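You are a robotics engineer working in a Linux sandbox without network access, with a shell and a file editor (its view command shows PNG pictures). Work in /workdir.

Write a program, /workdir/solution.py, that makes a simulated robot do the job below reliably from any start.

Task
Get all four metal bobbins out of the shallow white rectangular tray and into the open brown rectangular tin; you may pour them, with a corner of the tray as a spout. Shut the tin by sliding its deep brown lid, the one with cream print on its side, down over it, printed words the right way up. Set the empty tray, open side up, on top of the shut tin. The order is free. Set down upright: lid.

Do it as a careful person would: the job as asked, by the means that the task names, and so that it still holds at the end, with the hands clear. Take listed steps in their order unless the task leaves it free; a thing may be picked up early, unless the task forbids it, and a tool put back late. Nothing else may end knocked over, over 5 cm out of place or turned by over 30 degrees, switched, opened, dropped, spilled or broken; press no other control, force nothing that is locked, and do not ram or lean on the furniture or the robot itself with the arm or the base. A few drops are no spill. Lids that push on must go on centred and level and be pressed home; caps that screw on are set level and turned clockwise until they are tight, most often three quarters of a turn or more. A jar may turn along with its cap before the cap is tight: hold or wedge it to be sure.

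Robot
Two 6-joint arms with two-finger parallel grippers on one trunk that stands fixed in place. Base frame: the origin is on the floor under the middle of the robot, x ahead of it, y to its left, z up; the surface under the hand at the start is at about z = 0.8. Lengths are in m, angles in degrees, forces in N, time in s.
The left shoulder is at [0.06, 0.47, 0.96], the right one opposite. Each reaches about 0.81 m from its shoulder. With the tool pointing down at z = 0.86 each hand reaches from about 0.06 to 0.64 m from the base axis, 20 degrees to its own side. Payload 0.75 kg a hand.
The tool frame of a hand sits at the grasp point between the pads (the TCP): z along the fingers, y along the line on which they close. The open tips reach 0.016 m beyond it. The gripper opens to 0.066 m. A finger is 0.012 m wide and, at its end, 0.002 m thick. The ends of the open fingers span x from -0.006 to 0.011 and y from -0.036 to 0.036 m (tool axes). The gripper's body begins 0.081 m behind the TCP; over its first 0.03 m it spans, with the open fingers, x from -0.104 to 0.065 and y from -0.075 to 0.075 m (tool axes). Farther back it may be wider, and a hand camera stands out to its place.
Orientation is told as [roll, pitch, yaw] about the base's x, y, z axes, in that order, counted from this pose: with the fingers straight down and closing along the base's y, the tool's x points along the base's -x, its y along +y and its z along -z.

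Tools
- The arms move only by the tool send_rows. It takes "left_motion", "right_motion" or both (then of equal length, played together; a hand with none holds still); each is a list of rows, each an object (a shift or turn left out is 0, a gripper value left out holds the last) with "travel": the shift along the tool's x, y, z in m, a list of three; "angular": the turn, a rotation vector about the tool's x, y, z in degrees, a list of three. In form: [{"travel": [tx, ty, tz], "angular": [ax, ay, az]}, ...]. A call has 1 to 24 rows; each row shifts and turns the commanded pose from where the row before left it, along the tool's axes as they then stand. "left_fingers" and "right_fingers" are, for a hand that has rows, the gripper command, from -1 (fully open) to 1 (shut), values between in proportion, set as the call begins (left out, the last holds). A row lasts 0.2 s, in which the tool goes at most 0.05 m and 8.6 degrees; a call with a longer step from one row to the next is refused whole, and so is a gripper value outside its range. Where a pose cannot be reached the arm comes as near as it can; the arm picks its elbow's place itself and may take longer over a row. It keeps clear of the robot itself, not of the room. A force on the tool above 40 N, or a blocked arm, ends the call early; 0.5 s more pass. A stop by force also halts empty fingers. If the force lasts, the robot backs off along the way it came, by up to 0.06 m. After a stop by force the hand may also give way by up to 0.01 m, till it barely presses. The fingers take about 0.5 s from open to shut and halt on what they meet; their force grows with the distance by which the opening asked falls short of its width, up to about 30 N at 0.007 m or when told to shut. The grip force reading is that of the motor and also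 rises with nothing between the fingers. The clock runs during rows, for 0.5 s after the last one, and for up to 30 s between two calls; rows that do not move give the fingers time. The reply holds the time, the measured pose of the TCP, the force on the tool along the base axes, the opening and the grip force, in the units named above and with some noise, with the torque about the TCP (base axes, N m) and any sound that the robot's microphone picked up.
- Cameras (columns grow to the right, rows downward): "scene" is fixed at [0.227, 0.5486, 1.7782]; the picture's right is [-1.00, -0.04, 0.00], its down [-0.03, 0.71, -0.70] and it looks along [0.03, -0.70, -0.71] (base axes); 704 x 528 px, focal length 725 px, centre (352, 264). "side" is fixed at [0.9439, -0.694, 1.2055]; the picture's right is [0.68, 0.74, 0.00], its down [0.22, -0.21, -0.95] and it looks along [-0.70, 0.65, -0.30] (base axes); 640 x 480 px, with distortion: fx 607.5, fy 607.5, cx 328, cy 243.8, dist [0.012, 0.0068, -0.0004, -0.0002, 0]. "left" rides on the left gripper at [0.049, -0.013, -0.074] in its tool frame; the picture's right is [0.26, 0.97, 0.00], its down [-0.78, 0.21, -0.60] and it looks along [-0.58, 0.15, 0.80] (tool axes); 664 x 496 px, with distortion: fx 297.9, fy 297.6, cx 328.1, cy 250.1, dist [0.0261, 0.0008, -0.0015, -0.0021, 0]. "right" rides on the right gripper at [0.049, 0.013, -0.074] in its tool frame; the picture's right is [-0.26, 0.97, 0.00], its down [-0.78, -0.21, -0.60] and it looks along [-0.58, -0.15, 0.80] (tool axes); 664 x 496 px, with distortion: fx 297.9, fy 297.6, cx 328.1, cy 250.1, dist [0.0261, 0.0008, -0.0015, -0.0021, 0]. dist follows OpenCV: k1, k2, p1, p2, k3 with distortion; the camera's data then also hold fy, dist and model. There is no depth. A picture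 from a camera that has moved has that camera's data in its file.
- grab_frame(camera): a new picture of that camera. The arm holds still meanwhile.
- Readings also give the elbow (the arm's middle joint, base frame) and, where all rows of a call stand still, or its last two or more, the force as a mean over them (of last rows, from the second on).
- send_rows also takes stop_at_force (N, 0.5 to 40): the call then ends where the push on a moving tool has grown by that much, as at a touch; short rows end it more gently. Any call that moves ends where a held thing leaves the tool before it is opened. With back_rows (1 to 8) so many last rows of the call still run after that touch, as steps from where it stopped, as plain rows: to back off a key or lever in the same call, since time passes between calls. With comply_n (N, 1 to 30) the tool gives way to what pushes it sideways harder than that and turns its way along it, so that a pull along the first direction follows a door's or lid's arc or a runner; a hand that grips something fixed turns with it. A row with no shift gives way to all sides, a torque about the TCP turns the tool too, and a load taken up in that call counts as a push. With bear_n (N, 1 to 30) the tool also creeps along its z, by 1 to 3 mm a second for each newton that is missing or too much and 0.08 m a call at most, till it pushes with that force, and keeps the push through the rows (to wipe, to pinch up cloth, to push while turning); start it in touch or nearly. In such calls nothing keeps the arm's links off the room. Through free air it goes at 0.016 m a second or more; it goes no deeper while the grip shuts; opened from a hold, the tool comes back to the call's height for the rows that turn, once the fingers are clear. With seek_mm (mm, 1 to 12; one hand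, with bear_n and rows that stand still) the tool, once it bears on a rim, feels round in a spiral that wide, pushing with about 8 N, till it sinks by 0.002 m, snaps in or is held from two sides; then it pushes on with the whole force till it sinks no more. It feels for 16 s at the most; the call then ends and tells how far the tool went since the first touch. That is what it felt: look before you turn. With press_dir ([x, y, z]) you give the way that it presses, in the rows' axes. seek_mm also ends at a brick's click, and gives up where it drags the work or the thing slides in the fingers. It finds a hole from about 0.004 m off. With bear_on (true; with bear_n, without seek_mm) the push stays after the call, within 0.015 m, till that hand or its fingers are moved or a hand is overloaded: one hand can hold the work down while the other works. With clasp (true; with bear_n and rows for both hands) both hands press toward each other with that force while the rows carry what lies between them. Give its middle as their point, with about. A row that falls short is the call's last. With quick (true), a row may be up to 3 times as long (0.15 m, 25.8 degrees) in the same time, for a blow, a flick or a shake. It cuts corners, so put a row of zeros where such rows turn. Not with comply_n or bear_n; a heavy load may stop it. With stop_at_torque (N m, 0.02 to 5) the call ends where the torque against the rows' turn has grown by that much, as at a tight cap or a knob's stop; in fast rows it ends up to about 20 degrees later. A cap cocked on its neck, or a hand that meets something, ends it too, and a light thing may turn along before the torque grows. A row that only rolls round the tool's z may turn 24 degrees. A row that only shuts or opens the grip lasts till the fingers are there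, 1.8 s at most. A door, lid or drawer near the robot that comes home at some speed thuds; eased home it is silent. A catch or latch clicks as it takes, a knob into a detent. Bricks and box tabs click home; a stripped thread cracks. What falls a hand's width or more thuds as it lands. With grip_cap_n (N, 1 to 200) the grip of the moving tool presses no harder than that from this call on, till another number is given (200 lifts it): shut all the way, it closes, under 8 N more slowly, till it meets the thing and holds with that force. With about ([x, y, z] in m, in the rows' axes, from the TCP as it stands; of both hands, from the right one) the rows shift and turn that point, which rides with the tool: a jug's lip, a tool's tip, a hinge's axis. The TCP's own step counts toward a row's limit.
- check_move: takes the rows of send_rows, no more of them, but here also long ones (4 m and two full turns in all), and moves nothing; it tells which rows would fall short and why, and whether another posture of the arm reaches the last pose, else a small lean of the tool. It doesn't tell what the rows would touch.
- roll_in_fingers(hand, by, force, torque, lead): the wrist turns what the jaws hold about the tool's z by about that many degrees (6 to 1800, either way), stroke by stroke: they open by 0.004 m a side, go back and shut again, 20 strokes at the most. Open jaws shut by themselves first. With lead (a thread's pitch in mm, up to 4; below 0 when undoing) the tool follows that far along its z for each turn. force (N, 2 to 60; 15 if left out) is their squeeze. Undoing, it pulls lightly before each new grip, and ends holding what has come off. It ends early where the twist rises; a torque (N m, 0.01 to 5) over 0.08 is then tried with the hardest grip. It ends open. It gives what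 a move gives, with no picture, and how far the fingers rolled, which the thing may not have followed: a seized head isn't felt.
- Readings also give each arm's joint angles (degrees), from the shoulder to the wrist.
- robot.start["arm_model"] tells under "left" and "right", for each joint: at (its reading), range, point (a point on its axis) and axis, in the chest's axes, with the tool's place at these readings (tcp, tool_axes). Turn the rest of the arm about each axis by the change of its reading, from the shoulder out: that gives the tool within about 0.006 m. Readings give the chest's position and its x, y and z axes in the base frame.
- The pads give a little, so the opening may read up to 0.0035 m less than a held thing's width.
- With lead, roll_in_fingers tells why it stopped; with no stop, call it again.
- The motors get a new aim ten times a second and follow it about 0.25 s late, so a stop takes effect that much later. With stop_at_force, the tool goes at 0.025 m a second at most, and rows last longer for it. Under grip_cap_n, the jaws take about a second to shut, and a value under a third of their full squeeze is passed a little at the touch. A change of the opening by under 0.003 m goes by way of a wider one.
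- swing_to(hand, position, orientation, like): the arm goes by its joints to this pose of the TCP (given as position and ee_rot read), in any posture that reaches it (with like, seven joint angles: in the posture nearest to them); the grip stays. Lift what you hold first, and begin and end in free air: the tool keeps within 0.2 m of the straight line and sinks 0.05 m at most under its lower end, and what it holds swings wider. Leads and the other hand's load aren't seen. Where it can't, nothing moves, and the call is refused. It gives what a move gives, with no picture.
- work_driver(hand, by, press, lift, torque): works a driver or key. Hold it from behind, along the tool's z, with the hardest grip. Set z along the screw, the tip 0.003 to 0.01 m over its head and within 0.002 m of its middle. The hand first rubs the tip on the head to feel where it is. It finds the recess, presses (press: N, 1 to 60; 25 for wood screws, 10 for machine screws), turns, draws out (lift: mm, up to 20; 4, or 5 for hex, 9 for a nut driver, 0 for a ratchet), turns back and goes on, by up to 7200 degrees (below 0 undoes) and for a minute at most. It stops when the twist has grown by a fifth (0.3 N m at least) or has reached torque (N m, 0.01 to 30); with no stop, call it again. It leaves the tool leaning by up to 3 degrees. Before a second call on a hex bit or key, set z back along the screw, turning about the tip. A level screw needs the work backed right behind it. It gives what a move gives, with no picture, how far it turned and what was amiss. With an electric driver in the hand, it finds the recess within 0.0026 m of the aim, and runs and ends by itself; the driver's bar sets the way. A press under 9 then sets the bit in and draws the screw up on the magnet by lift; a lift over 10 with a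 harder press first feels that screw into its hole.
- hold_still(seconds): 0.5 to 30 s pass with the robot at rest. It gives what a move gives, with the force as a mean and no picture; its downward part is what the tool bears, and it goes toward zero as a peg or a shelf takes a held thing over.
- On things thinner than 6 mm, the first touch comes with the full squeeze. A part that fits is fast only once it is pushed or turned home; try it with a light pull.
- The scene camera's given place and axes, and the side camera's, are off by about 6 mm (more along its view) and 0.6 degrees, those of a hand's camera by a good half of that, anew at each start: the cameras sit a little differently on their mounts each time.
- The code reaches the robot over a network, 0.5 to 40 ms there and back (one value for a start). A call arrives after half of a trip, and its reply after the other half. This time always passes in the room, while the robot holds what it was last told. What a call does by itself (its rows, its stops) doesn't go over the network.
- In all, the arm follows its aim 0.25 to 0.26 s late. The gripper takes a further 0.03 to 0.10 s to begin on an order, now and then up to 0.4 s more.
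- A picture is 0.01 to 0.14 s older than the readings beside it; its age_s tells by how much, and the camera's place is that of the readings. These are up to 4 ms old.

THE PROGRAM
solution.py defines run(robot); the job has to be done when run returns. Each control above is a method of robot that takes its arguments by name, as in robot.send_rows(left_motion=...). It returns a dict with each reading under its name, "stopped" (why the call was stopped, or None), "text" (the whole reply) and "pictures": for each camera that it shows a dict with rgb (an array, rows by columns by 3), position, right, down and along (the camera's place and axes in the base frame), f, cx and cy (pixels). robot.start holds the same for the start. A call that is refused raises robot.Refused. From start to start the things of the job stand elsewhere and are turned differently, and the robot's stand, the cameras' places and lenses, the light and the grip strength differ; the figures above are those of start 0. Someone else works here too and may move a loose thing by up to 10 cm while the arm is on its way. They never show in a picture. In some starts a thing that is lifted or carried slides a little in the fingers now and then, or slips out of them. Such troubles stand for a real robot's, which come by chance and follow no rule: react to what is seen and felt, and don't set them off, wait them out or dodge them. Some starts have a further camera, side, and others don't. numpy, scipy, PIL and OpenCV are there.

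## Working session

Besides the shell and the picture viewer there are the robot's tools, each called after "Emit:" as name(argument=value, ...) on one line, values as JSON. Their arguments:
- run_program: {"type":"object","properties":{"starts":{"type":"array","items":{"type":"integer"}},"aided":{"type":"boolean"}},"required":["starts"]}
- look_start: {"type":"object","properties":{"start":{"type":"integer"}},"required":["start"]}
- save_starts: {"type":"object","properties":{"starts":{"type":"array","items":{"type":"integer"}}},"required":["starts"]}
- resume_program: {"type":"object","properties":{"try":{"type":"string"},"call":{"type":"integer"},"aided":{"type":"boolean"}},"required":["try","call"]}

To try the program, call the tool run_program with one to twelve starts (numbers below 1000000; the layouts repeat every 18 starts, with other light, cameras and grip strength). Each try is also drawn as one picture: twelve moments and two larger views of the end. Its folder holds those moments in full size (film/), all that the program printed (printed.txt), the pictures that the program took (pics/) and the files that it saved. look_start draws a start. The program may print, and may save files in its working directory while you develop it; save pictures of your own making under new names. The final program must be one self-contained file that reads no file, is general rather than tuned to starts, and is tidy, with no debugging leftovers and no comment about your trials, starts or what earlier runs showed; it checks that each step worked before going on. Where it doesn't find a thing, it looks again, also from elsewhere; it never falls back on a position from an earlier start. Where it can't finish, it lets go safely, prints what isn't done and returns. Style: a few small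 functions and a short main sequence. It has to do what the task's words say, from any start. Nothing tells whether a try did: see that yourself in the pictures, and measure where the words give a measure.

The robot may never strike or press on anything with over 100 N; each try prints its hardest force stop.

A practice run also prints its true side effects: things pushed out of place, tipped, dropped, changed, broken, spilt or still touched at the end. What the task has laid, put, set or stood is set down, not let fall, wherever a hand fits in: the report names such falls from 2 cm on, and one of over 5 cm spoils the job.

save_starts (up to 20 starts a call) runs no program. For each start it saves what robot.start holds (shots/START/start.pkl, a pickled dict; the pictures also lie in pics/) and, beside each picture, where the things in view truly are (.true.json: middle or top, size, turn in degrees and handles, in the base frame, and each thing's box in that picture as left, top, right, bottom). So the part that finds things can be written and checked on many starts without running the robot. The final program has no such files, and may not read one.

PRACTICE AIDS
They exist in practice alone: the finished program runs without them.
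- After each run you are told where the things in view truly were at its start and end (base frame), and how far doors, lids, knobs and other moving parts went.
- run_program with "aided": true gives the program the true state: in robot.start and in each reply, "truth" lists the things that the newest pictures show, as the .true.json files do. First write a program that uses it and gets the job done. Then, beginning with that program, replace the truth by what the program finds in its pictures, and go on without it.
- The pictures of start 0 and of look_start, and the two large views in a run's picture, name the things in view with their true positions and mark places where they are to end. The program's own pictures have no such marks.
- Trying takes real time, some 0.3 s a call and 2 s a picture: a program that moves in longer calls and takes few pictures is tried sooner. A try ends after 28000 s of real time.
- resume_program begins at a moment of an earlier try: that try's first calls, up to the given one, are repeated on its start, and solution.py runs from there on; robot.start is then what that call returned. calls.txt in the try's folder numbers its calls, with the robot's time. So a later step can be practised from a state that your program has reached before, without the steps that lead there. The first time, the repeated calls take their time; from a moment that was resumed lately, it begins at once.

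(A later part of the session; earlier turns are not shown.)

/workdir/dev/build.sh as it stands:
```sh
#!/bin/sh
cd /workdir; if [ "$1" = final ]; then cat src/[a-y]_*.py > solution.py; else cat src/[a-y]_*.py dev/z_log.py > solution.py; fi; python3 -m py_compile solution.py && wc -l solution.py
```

View /tmp/ends.png

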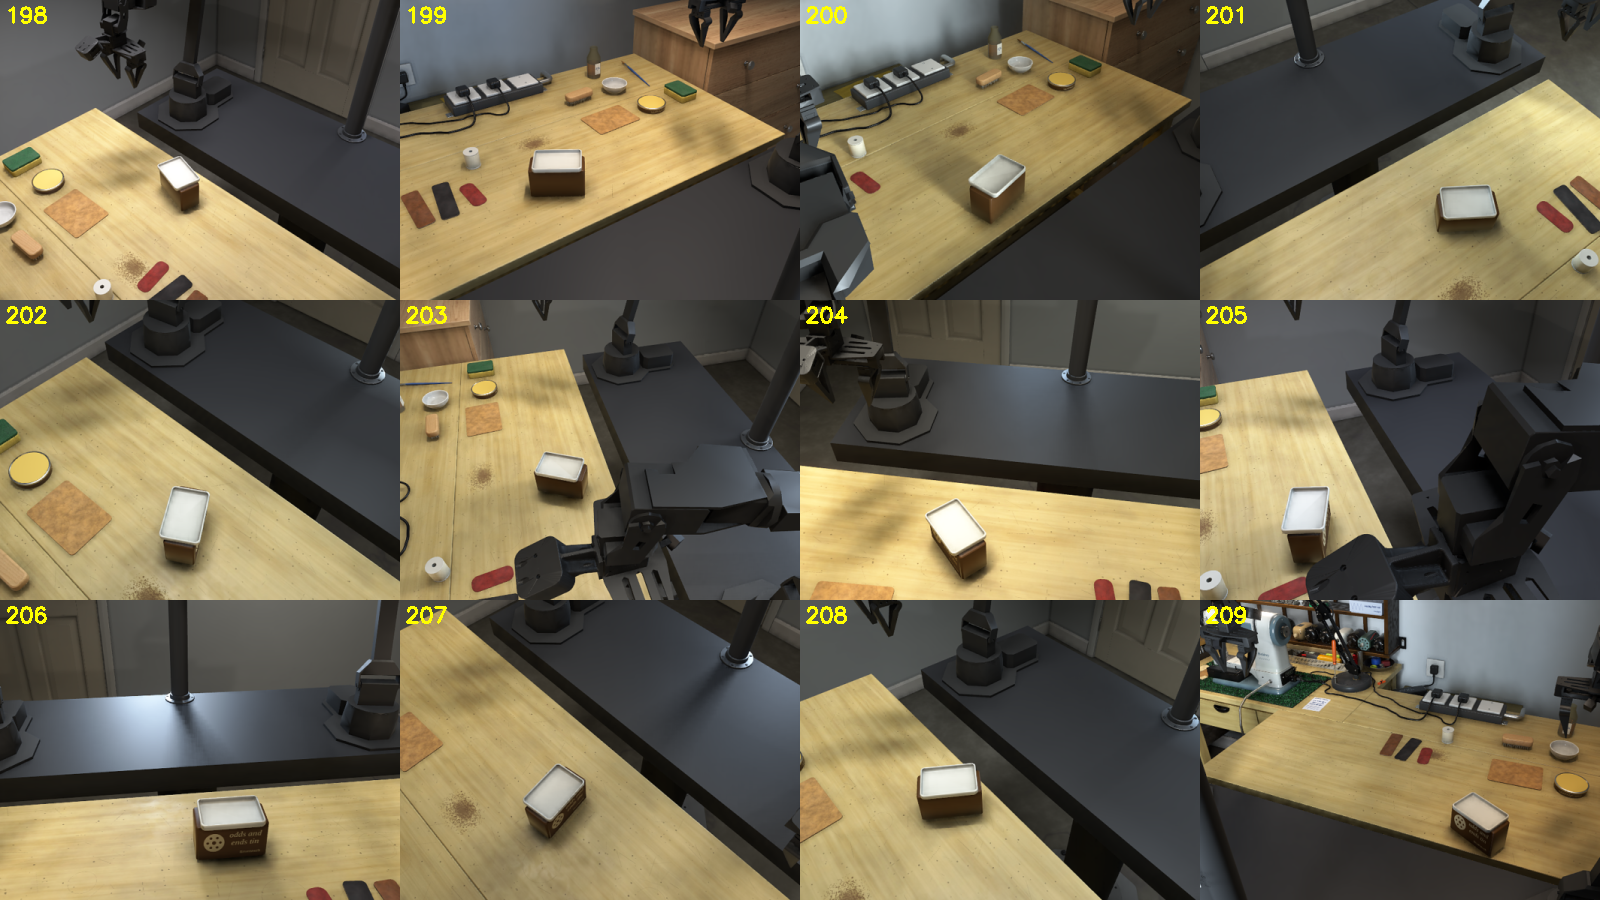

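View /tmp/intin.png

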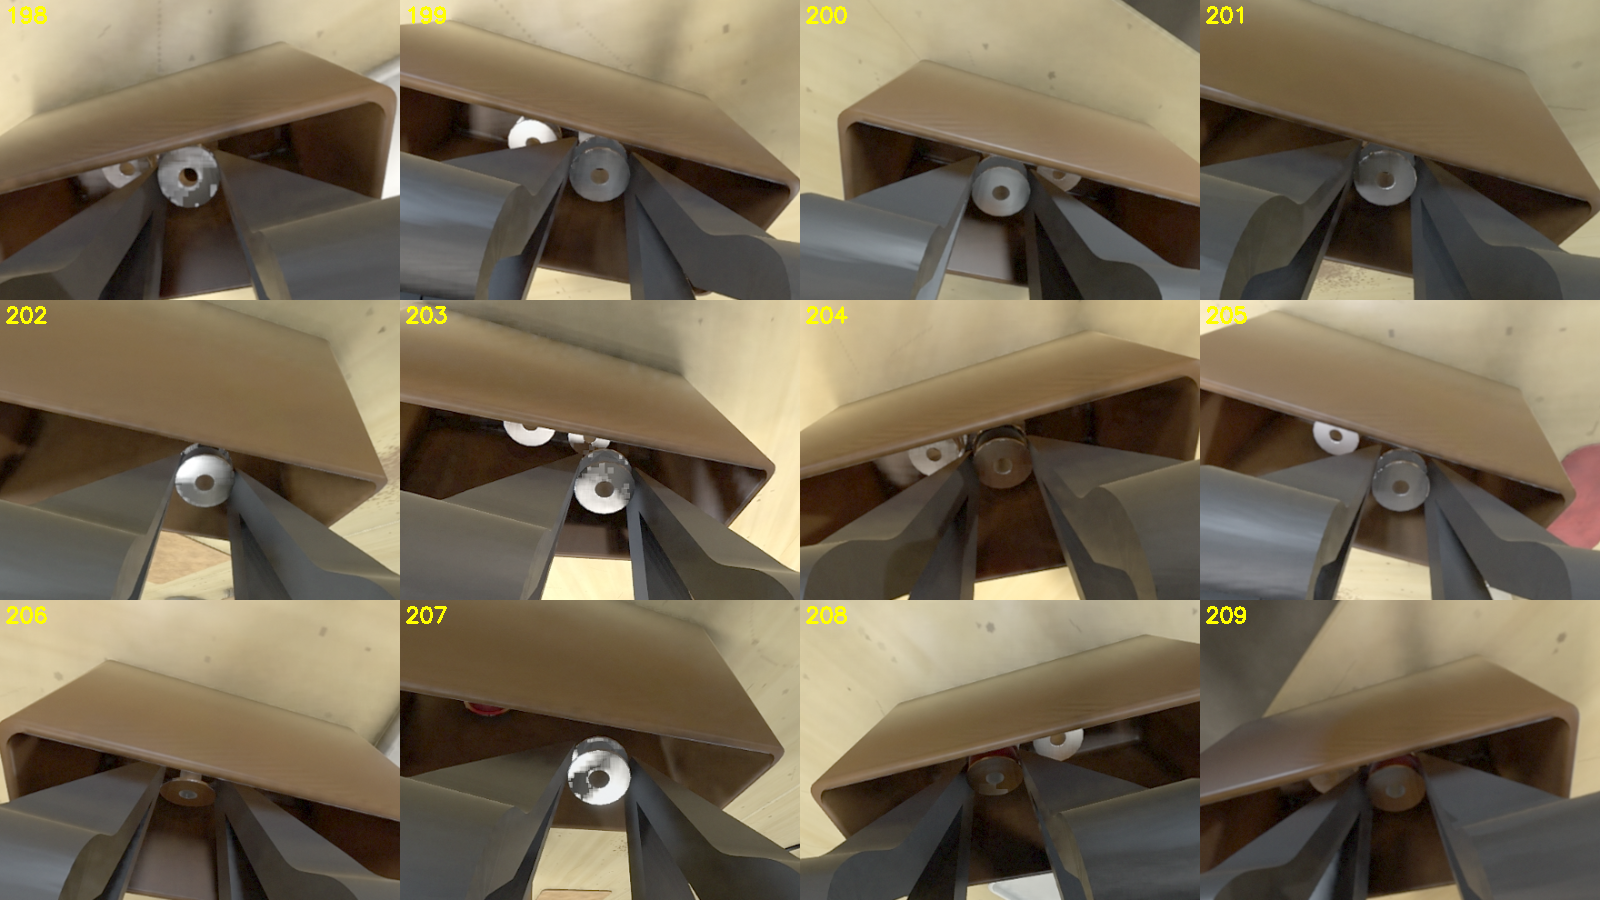

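```bash
cd /workdir; sh dev/build.sh final; cp solution.py dev/final_v6.py; grep -n -i "truth\|open(\|pickle\|debug\|trial\|earlier\|_ST\|SAB" solution.py; grep -n "print(" solution.py; grep -n "#" solution.py | grep -v "# -----" | cut -c1-150
```

```text
1331 solution.py
661:        trial = copy.copy(self)
662:        trial.x, trial.P = self.x.copy(), self.P.copy()
663:        trial.put(box, place, level)
664:        return trial.measure_box(view, box)
1300:            print(error)
1329:        print(f'not done: {cell.loose} of the bobbins were not seen into the tin')
1331:        print('not done:', step.__name__.replace('_', ' the '))
94:OPEN, EMPTY = .066, .001  # the widest opening, and one below which nothing is held
95:PINCH = np.array([.0025, 0, .015])  # where the fingertips meet, in the tool frame
96:# How far a joint's aim leads it while it turns up, and down, and the most that is ever asked.
167:        self.opening = OPEN   # as last ordered
168:        self.load = None      # the thing in the fingers
169:        self.held = None      # its pose in the tool frame
170:        self.source = None    # and where it stood
298:# Weights on log(r, g, b) that make a thing stand out: from the table, and else from other things.
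304:EDGE_ON, MIRROR = -.04, .36  # a glossy wall seen between these cosines mirrors the table
362:LID_FORMS = [LID, LYING, UPTURNED, ENDWISE]  # how the lid may land if it falls
576:        self.levels = {}  # foot heights of the things that have been found
724:AREA = np.array([[.15, -.62], [.66, .42]])  # the part of the table where things are sought
725:CRUISE = TABLE + .1                         # at this height a hand and its load pass over everything
726:LOW = TABLE + .03                           # and at this one over the bare table
727:OPENINGS = {'lid': OPEN, 'tray': .022, 'bobbin': .033}  # to take a thing
728:RELEASES = {'lid': OPEN, 'tray': .010, 'bobbin': .030}  # and to let it go
729:BODY = grid(np.linspace(-.104, .065, 9), np.linspace(-.075, .075, 8), -.081).reshape(-1, 3)  # the gripper's face
776:    swung = np.clip(-3 * arm.held[0, 2], 0, 1)  # the lid's end toward the camera
790:        self.out = list(self.arms)  # the arms that are not parked
792:        self.loose = 4              # bobbins that have not been put into the tin
793:        self.mishaps = 0            # since the last thing that went well
976:# Where each box is pinched, and the yaw of the tool there, in its own frame.
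979:WIDTHS = {'lid': (.053, .062), 'tray': (EMPTY, .006), 'bobbin': (.007, .0212)}  # as read when held
980:LEANS = range(-40, 41, 10)  # about the line on which the fingers close
981:SEAT = TABLE + .004  # height of the lid's foot on the shut tin
982:# The tilted lid's low corner is hooked over a corner of the tin. It nudges the tin along its length
983:# while that tilt is taken out, then across. Each row holds how far it has gone along and across
984:# and how deep it is (mm), and its tilt across and along (degrees).
990:# Fingertips that bear on the lying lid's upper edge and go this way roll it over: beyond its middle, and high (mm).
```

Emit:
run_program(starts=[1020,1021,1022,1023,1024,1025,1011,1015,1016,1017,1010,1013])

```text
start 1020: the program ran to its end; ended at 335 s after 221 calls; force stops 0; side effects: none; picture: runs/027_start1020/film.png
truly, at the start (base frame, m): full bobbin middle [0.263, 0.085, 0.809], turned -90.0 degrees; accessory tin middle [0.379, -0.069, 0.837], turned 133.0 degrees; empty bobbin middle [0.263, 0.035, 0.809], turned -90.0 degrees; empty bobbin middle [0.297, 0.035, 0.809], turned -90.0 degrees; full bobbin middle [0.297, 0.085, 0.809], turned -90.0 degrees; accessory tin lid middle [0.333, -0.317, 0.837], turned 69.0 degrees; bobbin tray middle [0.28, 0.06, 0.806], turned -90.0 degrees; leather tab middle [0.46, 0.065, 0.801], turned -83.0 degrees; leather strap middle [0.475, 0.125, 0.801], turned -95.0 degrees; leather strap middle [0.48, 0.185, 0.801], turned -86.0 degrees; leather panel middle [0.57, -0.4, 0.801], turned -87.0 degrees; heavy thread spool middle [0.57, 0.025, 0.822], turned -90.0 degrees
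truly, at the end (base frame, m): full bobbin middle [0.398, -0.077, 0.82], turned -62.0 degrees; accessory tin middle [0.387, -0.068, 0.837], turned 133.0 degrees; empty bobbin middle [0.379, -0.056, 0.809], turned -62.0 degrees; empty bobbin middle [0.397, -0.078, 0.809], turned -62.0 degrees; full bobbin middle [0.376, -0.06, 0.82], turned -78.0 degrees; accessory tin lid middle [0.387, -0.067, 0.842], turned 133.0 degrees; bobbin tray middle [0.389, -0.066, 0.885], turned -48.0 degrees; leather panel middle [0.57, -0.4, 0.801], turned -87.0 degrees; leather wax tin middle [0.56, -0.55, 0.811], turned -90.0 degrees; leather strap middle [0.48, 0.185, 0.801], turned -86.0 degrees

start 1021: the program ran to its end; ended at 334 s after 237 calls; force stops 0; side effects: none; picture: runs/027_start1021/film.png
truly, at the start (base frame, m): full bobbin middle [0.413, -0.024, 0.809], turned -90.0 degrees; accessory tin middle [0.466, -0.186, 0.837], turned 84.0 degrees; empty bobbin middle [0.413, -0.074, 0.809], turned -90.0 degrees; empty bobbin middle [0.447, -0.074, 0.809], turned -90.0 degrees; full bobbin middle [0.447, -0.024, 0.809], turned -90.0 degrees; accessory tin lid middle [0.353, -0.366, 0.837], turned -1.0 degrees; bobbin tray middle [0.43, -0.049, 0.806], turned -90.0 degrees; leather panel middle [0.62, -0.4, 0.801], turned -87.0 degrees; folding knee lever arm middle [0.751, 0.578, 0.851], turned to -0.0 degrees (shut 0.0, open 80.0); leather wax tin middle [0.61, -0.55, 0.811], turned -90.0 degrees
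truly, at the end (base frame, m): accessory tin middle [0.473, -0.191, 0.837], turned 84.0 degrees; accessory tin lid middle [0.473, -0.191, 0.842], turned 84.0 degrees; bobbin tray middle [0.474, -0.193, 0.885], turned -96.0 degrees; leather panel middle [0.62, -0.4, 0.801], turned -87.0 degrees; leather wax tin middle [0.61, -0.55, 0.811], turned -90.0 degrees
truly, parts that move: folding knee lever arm turns from 0 (shut) to 80 (open) degrees: -0 at the start, -0 to -0 on the way, -0 at the end
the fingers missed the bobbin

start 1022: the program ran to its end; ended at 334 s after 227 calls; force stops 0; side effects: none; picture: runs/027_start1022/film.png
truly, at the start (base frame, m): full bobbin middle [0.242, 0.185, 0.809], turned -90.0 degrees; accessory tin middle [0.274, 0.004, 0.837], turned 40.0 degrees; empty bobbin middle [0.242, 0.135, 0.809], turned -90.0 degrees; empty bobbin middle [0.276, 0.135, 0.809], turned -90.0 degrees; full bobbin middle [0.276, 0.185, 0.809], turned -90.0 degrees; accessory tin lid middle [0.316, -0.203, 0.837], turned 20.0 degrees; bobbin tray middle [0.259, 0.16, 0.806], turned -90.0 degrees; leather tab middle [0.439, 0.165, 0.801], turned -83.0 degrees; leather strap middle [0.454, 0.225, 0.801], turned -95.0 degrees; leather strap middle [0.459, 0.285, 0.801], turned -86.0 degrees; heavy thread spool middle [0.549, 0.125, 0.822], turned -90.0 degrees
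truly, at the end (base frame, m): accessory tin middle [0.272, 0.012, 0.837], turned 40.0 degrees; accessory tin lid middle [0.273, 0.012, 0.842], turned 40.0 degrees; bobbin tray middle [0.274, 0.011, 0.885], turned -140.0 degrees; leather strap middle [0.459, 0.285, 0.801], turned -86.0 degrees; leather strap middle [0.454, 0.225, 0.801], turned -95.0 degrees; leather wax tin middle [0.56, -0.45, 0.811], turned -90.0 degrees; leather tab middle [0.439, 0.165, 0.801], turned -83.0 degrees; sponge middle [0.57, -0.58, 0.816]; leather panel middle [0.57, -0.3, 0.801], turned -87.0 degrees

start 1023: the program ran to its end; ended at 313 s after 218 calls; force stops 0; side effects: none; picture: runs/027_start1023/film.png
truly, at the start (base frame, m): full bobbin middle [0.363, 0.01, 0.809], turned -90.0 degrees; accessory tin middle [0.435, -0.228, 0.837], turned -45.0 degrees; empty bobbin middle [0.363, -0.04, 0.809], turned -90.0 degrees; empty bobbin middle [0.397, -0.04, 0.809], turned -90.0 degrees; full bobbin middle [0.397, 0.01, 0.809], turned -90.0 degrees; accessory tin lid middle [0.372, -0.345, 0.837], turned 166.0 degrees; bobbin tray middle [0.38, -0.015, 0.806], turned -90.0 degrees; leather tab middle [0.56, -0.01, 0.801], turned -83.0 degrees; leather strap middle [0.575, 0.05, 0.801], turned -95.0 degrees; leather strap middle [0.58, 0.11, 0.801], turned -86.0 degrees
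truly, at the end (base frame, m): full bobbin middle [0.422, -0.214, 0.82], turned -63.0 degrees; accessory tin middle [0.435, -0.22, 0.837], turned -45.0 degrees; empty bobbin middle [0.426, -0.209, 0.809], turned -44.0 degrees; empty bobbin middle [0.447, -0.227, 0.809], turned -46.0 degrees; full bobbin middle [0.445, -0.228, 0.82], turned -61.0 degrees; accessory tin lid middle [0.436, -0.219, 0.842], turned 135.0 degrees; bobbin tray middle [0.436, -0.22, 0.885], turned -46.0 degrees; leather panel middle [0.57, -0.4, 0.801], turned -87.0 degrees; leather wax tin middle [0.56, -0.55, 0.811], turned -90.0 degrees

start 1024: the program ran to its end; ended at 367 s after 241 calls; force stops 0; side effects: none; picture: runs/027_start1024/film.png
truly, at the start (base frame, m): full bobbin middle [0.413, 0.146, 0.809], turned -90.0 degrees; accessory tin middle [0.336, -0.052, 0.837], turned -166.0 degrees; empty bobbin middle [0.413, 0.096, 0.809], turned -90.0 degrees; empty bobbin middle [0.447, 0.096, 0.809], turned -90.0 degrees; full bobbin middle [0.447, 0.146, 0.809], turned -90.0 degrees; accessory tin lid middle [0.501, -0.134, 0.837], turned 116.0 degrees; bobbin tray middle [0.43, 0.121, 0.806], turned -90.0 degrees; leather tab middle [0.61, 0.126, 0.801], turned -83.0 degrees; leather strap middle [0.625, 0.186, 0.801], turned -95.0 degrees; leather strap middle [0.63, 0.246, 0.801], turned -86.0 degrees
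truly, at the end (base frame, m): accessory tin middle [0.33, -0.046, 0.837], turned -166.0 degrees; accessory tin lid middle [0.33, -0.045, 0.842], turned 14.0 degrees; bobbin tray middle [0.334, -0.045, 0.885], turned -167.0 degrees; leather wax tin middle [0.61, -0.45, 0.811], turned -90.0 degrees; leather panel middle [0.62, -0.3, 0.801], turned -87.0 degrees; sponge middle [0.62, -0.58, 0.816]

start 1025: the program ran to its end; ended at 331 s after 225 calls; force stops 0; side effects: none; picture: runs/027_start1025/film.png
truly, at the start (base frame, m): full bobbin middle [0.29, 0.085, 0.809], turned -90.0 degrees; accessory tin middle [0.307, -0.12, 0.837], turned -90.0 degrees; empty bobbin middle [0.29, 0.035, 0.809], turned -90.0 degrees; empty bobbin middle [0.324, 0.035, 0.809], turned -90.0 degrees; full bobbin middle [0.324, 0.085, 0.809], turned -90.0 degrees; accessory tin lid middle [0.401, -0.204, 0.837], turned -96.0 degrees; bobbin tray middle [0.307, 0.06, 0.806], turned -90.0 degrees; leather tab middle [0.487, 0.065, 0.801], turned -83.0 degrees; leather strap middle [0.502, 0.125, 0.801], turned -95.0 degrees; leather strap middle [0.507, 0.185, 0.801], turned -86.0 degrees; heavy thread spool middle [0.597, 0.025, 0.822], turned -90.0 degrees
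truly, at the end (base frame, m): full bobbin middle [0.32, -0.158, 0.82], turned -107.0 degrees; accessory tin middle [0.321, -0.137, 0.837], turned -93.0 degrees; empty bobbin middle [0.324, -0.131, 0.809], turned -110.0 degrees; empty bobbin middle [0.323, -0.16, 0.809], turned -92.0 degrees; full bobbin middle [0.324, -0.128, 0.82], turned -123.0 degrees; accessory tin lid middle [0.321, -0.136, 0.842], turned -93.0 degrees; bobbin tray middle [0.324, -0.144, 0.885], turned -94.0 degrees; leather panel middle [0.62, -0.4, 0.801], turned -87.0 degrees; leather wax tin middle [0.61, -0.55, 0.811], turned -90.0 degrees; leather strap middle [0.507, 0.185, 0.801], turned -86.0 degrees

start 1011: the program ran to its end; ended at 357 s after 247 calls; force stops 0; side effects: none; picture: runs/027_start1011/film.png
truly, at the start (base frame, m): full bobbin middle [0.363, 0.26, 0.809], turned -90.0 degrees; accessory tin middle [0.441, 0.055, 0.837], turned 59.0 degrees; empty bobbin middle [0.363, 0.21, 0.809], turned -90.0 degrees; empty bobbin middle [0.397, 0.21, 0.809], turned -90.0 degrees; full bobbin middle [0.397, 0.26, 0.809], turned -90.0 degrees; accessory tin lid middle [0.382, -0.185, 0.837], turned -98.0 degrees; bobbin tray middle [0.38, 0.235, 0.806], turned -90.0 degrees; leather tab middle [0.56, 0.24, 0.801], turned -83.0 degrees; leather strap middle [0.575, 0.3, 0.801], turned -95.0 degrees; leather strap middle [0.58, 0.36, 0.801], turned -86.0 degrees
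truly, at the end (base frame, m): accessory tin middle [0.449, 0.057, 0.837], turned 59.0 degrees; accessory tin lid middle [0.45, 0.057, 0.842], turned -121.0 degrees; bobbin tray middle [0.452, 0.056, 0.885], turned -121.0 degrees; leather wax tin middle [0.56, -0.45, 0.811], turned -90.0 degrees; leather strap middle [0.58, 0.36, 0.801], turned -86.0 degrees; leather strap middle [0.575, 0.3, 0.801], turned -95.0 degrees; leather panel middle [0.57, -0.3, 0.801], turned -87.0 degrees; sponge middle [0.57, -0.58, 0.816]; leather tab middle [0.56, 0.24, 0.801], turned -83.0 degrees
the fingers missed the bobbin

start 1015: the program ran to its end; ended at 359 s after 237 calls; force stops 0; side effects: none; picture: runs/027_start1015/film.png
truly, at the start (base frame, m): full bobbin middle [0.293, 0.135, 0.809], turned -90.0 degrees; accessory tin middle [0.421, 0.003, 0.837], turned -110.0 degrees; empty bobbin middle [0.293, 0.085, 0.809], turned -90.0 degrees; empty bobbin middle [0.327, 0.085, 0.809], turned -90.0 degrees; full bobbin middle [0.327, 0.135, 0.809], turned -90.0 degrees; accessory tin lid middle [0.392, -0.233, 0.837], turned 134.0 degrees; bobbin tray middle [0.31, 0.11, 0.806], turned -90.0 degrees; leather tab middle [0.49, 0.115, 0.801], turned -83.0 degrees; leather strap middle [0.505, 0.175, 0.801], turned -95.0 degrees; leather strap middle [0.51, 0.235, 0.801], turned -86.0 degrees; heavy thread spool middle [0.6, 0.075, 0.822], turned -90.0 degrees; leather panel middle [0.62, -0.35, 0.801], turned -87.0 degrees
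truly, at the end (base frame, m): accessory tin middle [0.431, 0.004, 0.837], turned -109.0 degrees; accessory tin lid middle [0.43, 0.005, 0.842], turned -109.0 degrees; bobbin tray middle [0.429, 0.002, 0.885], turned -108.0 degrees; leather wax tin middle [0.61, -0.5, 0.811], turned -90.0 degrees; leather panel middle [0.62, -0.35, 0.801], turned -87.0 degrees; leather strap middle [0.505, 0.175, 0.801], turned -95.0 degrees

start 1016: the program ran to its end; ended at 338 s after 230 calls; force stops 0; side effects: none; picture: runs/027_start1016/film.png
truly, at the start (base frame, m): full bobbin middle [0.363, 0.186, 0.809], turned -90.0 degrees; accessory tin middle [0.399, 0.031, 0.837], turned 89.0 degrees; empty bobbin middle [0.363, 0.136, 0.809], turned -90.0 degrees; empty bobbin middle [0.397, 0.136, 0.809], turned -90.0 degrees; full bobbin middle [0.397, 0.186, 0.809], turned -90.0 degrees; accessory tin lid middle [0.404, -0.162, 0.837], turned 115.0 degrees; bobbin tray middle [0.38, 0.161, 0.806], turned -90.0 degrees; leather tab middle [0.56, 0.166, 0.801], turned -83.0 degrees; leather strap middle [0.575, 0.226, 0.801], turned -95.0 degrees; leather strap middle [0.58, 0.286, 0.801], turned -86.0 degrees
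truly, at the end (base frame, m): accessory tin lid middle [0.406, 0.039, 0.842], turned 89.0 degrees; bobbin tray middle [0.407, 0.04, 0.885], turned -92.0 degrees; leather wax tin middle [0.56, -0.5, 0.811], turned -90.0 degrees; leather panel middle [0.57, -0.35, 0.801], turned -87.0 degrees; leather strap middle [0.58, 0.286, 0.801], turned -86.0 degrees; sponge middle [0.57, -0.63, 0.816]; leather strap middle [0.575, 0.226, 0.801], turned -95.0 degrees

start 1017: the program ran to its end; ended at 369 s after 250 calls; force stops 0; side effects: none; picture: runs/027_start1017/film.png
truly, at the start (base frame, m): full bobbin middle [0.363, 0.206, 0.809], turned -90.0 degrees; accessory tin middle [0.433, -0.012, 0.837], turned -171.0 degrees; empty bobbin middle [0.363, 0.156, 0.809], turned -90.0 degrees; empty bobbin middle [0.397, 0.156, 0.809], turned -90.0 degrees; full bobbin middle [0.397, 0.206, 0.809], turned -90.0 degrees; accessory tin lid middle [0.398, -0.2, 0.837], turned -147.0 degrees; bobbin tray middle [0.38, 0.181, 0.806], turned -90.0 degrees; leather tab middle [0.56, 0.186, 0.801], turned -83.0 degrees
truly, at the end (base frame, m): accessory tin middle [0.437, -0.002, 0.837], turned -171.0 degrees; accessory tin lid middle [0.438, -0.001, 0.842], turned -171.0 degrees; bobbin tray middle [0.437, -0.007, 0.885], turned -172.0 degrees; leather panel middle [0.57, -0.4, 0.801], turned -87.0 degrees; leather wax tin middle [0.56, -0.55, 0.811], turned -90.0 degrees; leather strap middle [0.58, 0.306, 0.801], turned -86.0 degrees; leather strap middle [0.575, 0.246, 0.801], turned -95.0 degrees; leather tab middle [0.56, 0.186, 0.801], turned -83.0 degrees
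truly, parts that move: knee lever turns from 0 (shut) to 12 (open) degrees: -0 at the start, -0 to -0 on the way, -0 at the end
the fingers missed the bobbin
the tin has been moved
the tin has been moved

start 1010: the program ran to its end; ended at 336 s after 230 calls; force stops 0; side effects: none; picture: runs/027_start1010/film.png
truly, at the start (base frame, m): full bobbin middle [0.363, 0.263, 0.809], turned -90.0 degrees; accessory tin middle [0.298, 0.047, 0.837], turned 100.0 degrees; empty bobbin middle [0.363, 0.213, 0.809], turned -90.0 degrees; empty bobbin middle [0.397, 0.213, 0.809], turned -90.0 degrees; full bobbin middle [0.397, 0.263, 0.809], turned -90.0 degrees; accessory tin lid middle [0.482, -0.124, 0.837], turned 78.0 degrees; bobbin tray middle [0.38, 0.238, 0.806], turned -90.0 degrees
truly, at the end (base frame, m): accessory tin lid middle [0.304, 0.054, 0.842], turned 101.0 degrees; bobbin tray middle [0.303, 0.052, 0.885], turned -80.0 degrees; leather wax tin middle [0.56, -0.45, 0.811], turned -90.0 degrees; sponge middle [0.57, -0.58, 0.816]; leather tab middle [0.56, 0.243, 0.801], turned -83.0 degrees; leather panel middle [0.57, -0.3, 0.801], turned -87.0 degrees

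start 1013: the program ran to its end; ended at 338 s after 228 calls; force stops 0; side effects: none; picture: runs/027_start1013/film.png
truly, at the start (base frame, m): full bobbin middle [0.363, 0.226, 0.809], turned -90.0 degrees; accessory tin middle [0.365, -0.013, 0.837], turned -28.0 degrees; empty bobbin middle [0.363, 0.176, 0.809], turned -90.0 degrees; empty bobbin middle [0.397, 0.176, 0.809], turned -90.0 degrees; full bobbin middle [0.397, 0.226, 0.809], turned -90.0 degrees; accessory tin lid middle [0.441, -0.279, 0.837], turned -17.0 degrees; bobbin tray middle [0.38, 0.201, 0.806], turned -90.0 degrees; leather tab middle [0.56, 0.206, 0.801], turned -83.0 degrees; leather strap middle [0.575, 0.266, 0.801], turned -95.0 degrees
truly, at the end (base frame, m): accessory tin middle [0.365, -0.002, 0.837], turned -28.0 degrees; accessory tin lid middle [0.365, -0.002, 0.842], turned -28.0 degrees; bobbin tray middle [0.365, -0.003, 0.885], turned 152.0 degrees; leather wax tin middle [0.56, -0.5, 0.811], turned -90.0 degrees; leather panel middle [0.57, -0.35, 0.801], turned -87.0 degrees; leather strap middle [0.58, 0.326, 0.801], turned -86.0 degrees; leather strap middle [0.575, 0.266, 0.801], turned -95.0 degrees; sponge middle [0.57, -0.63, 0.816]; leather tab middle [0.56, 0.206, 0.801], turned -83.0 degrees
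```

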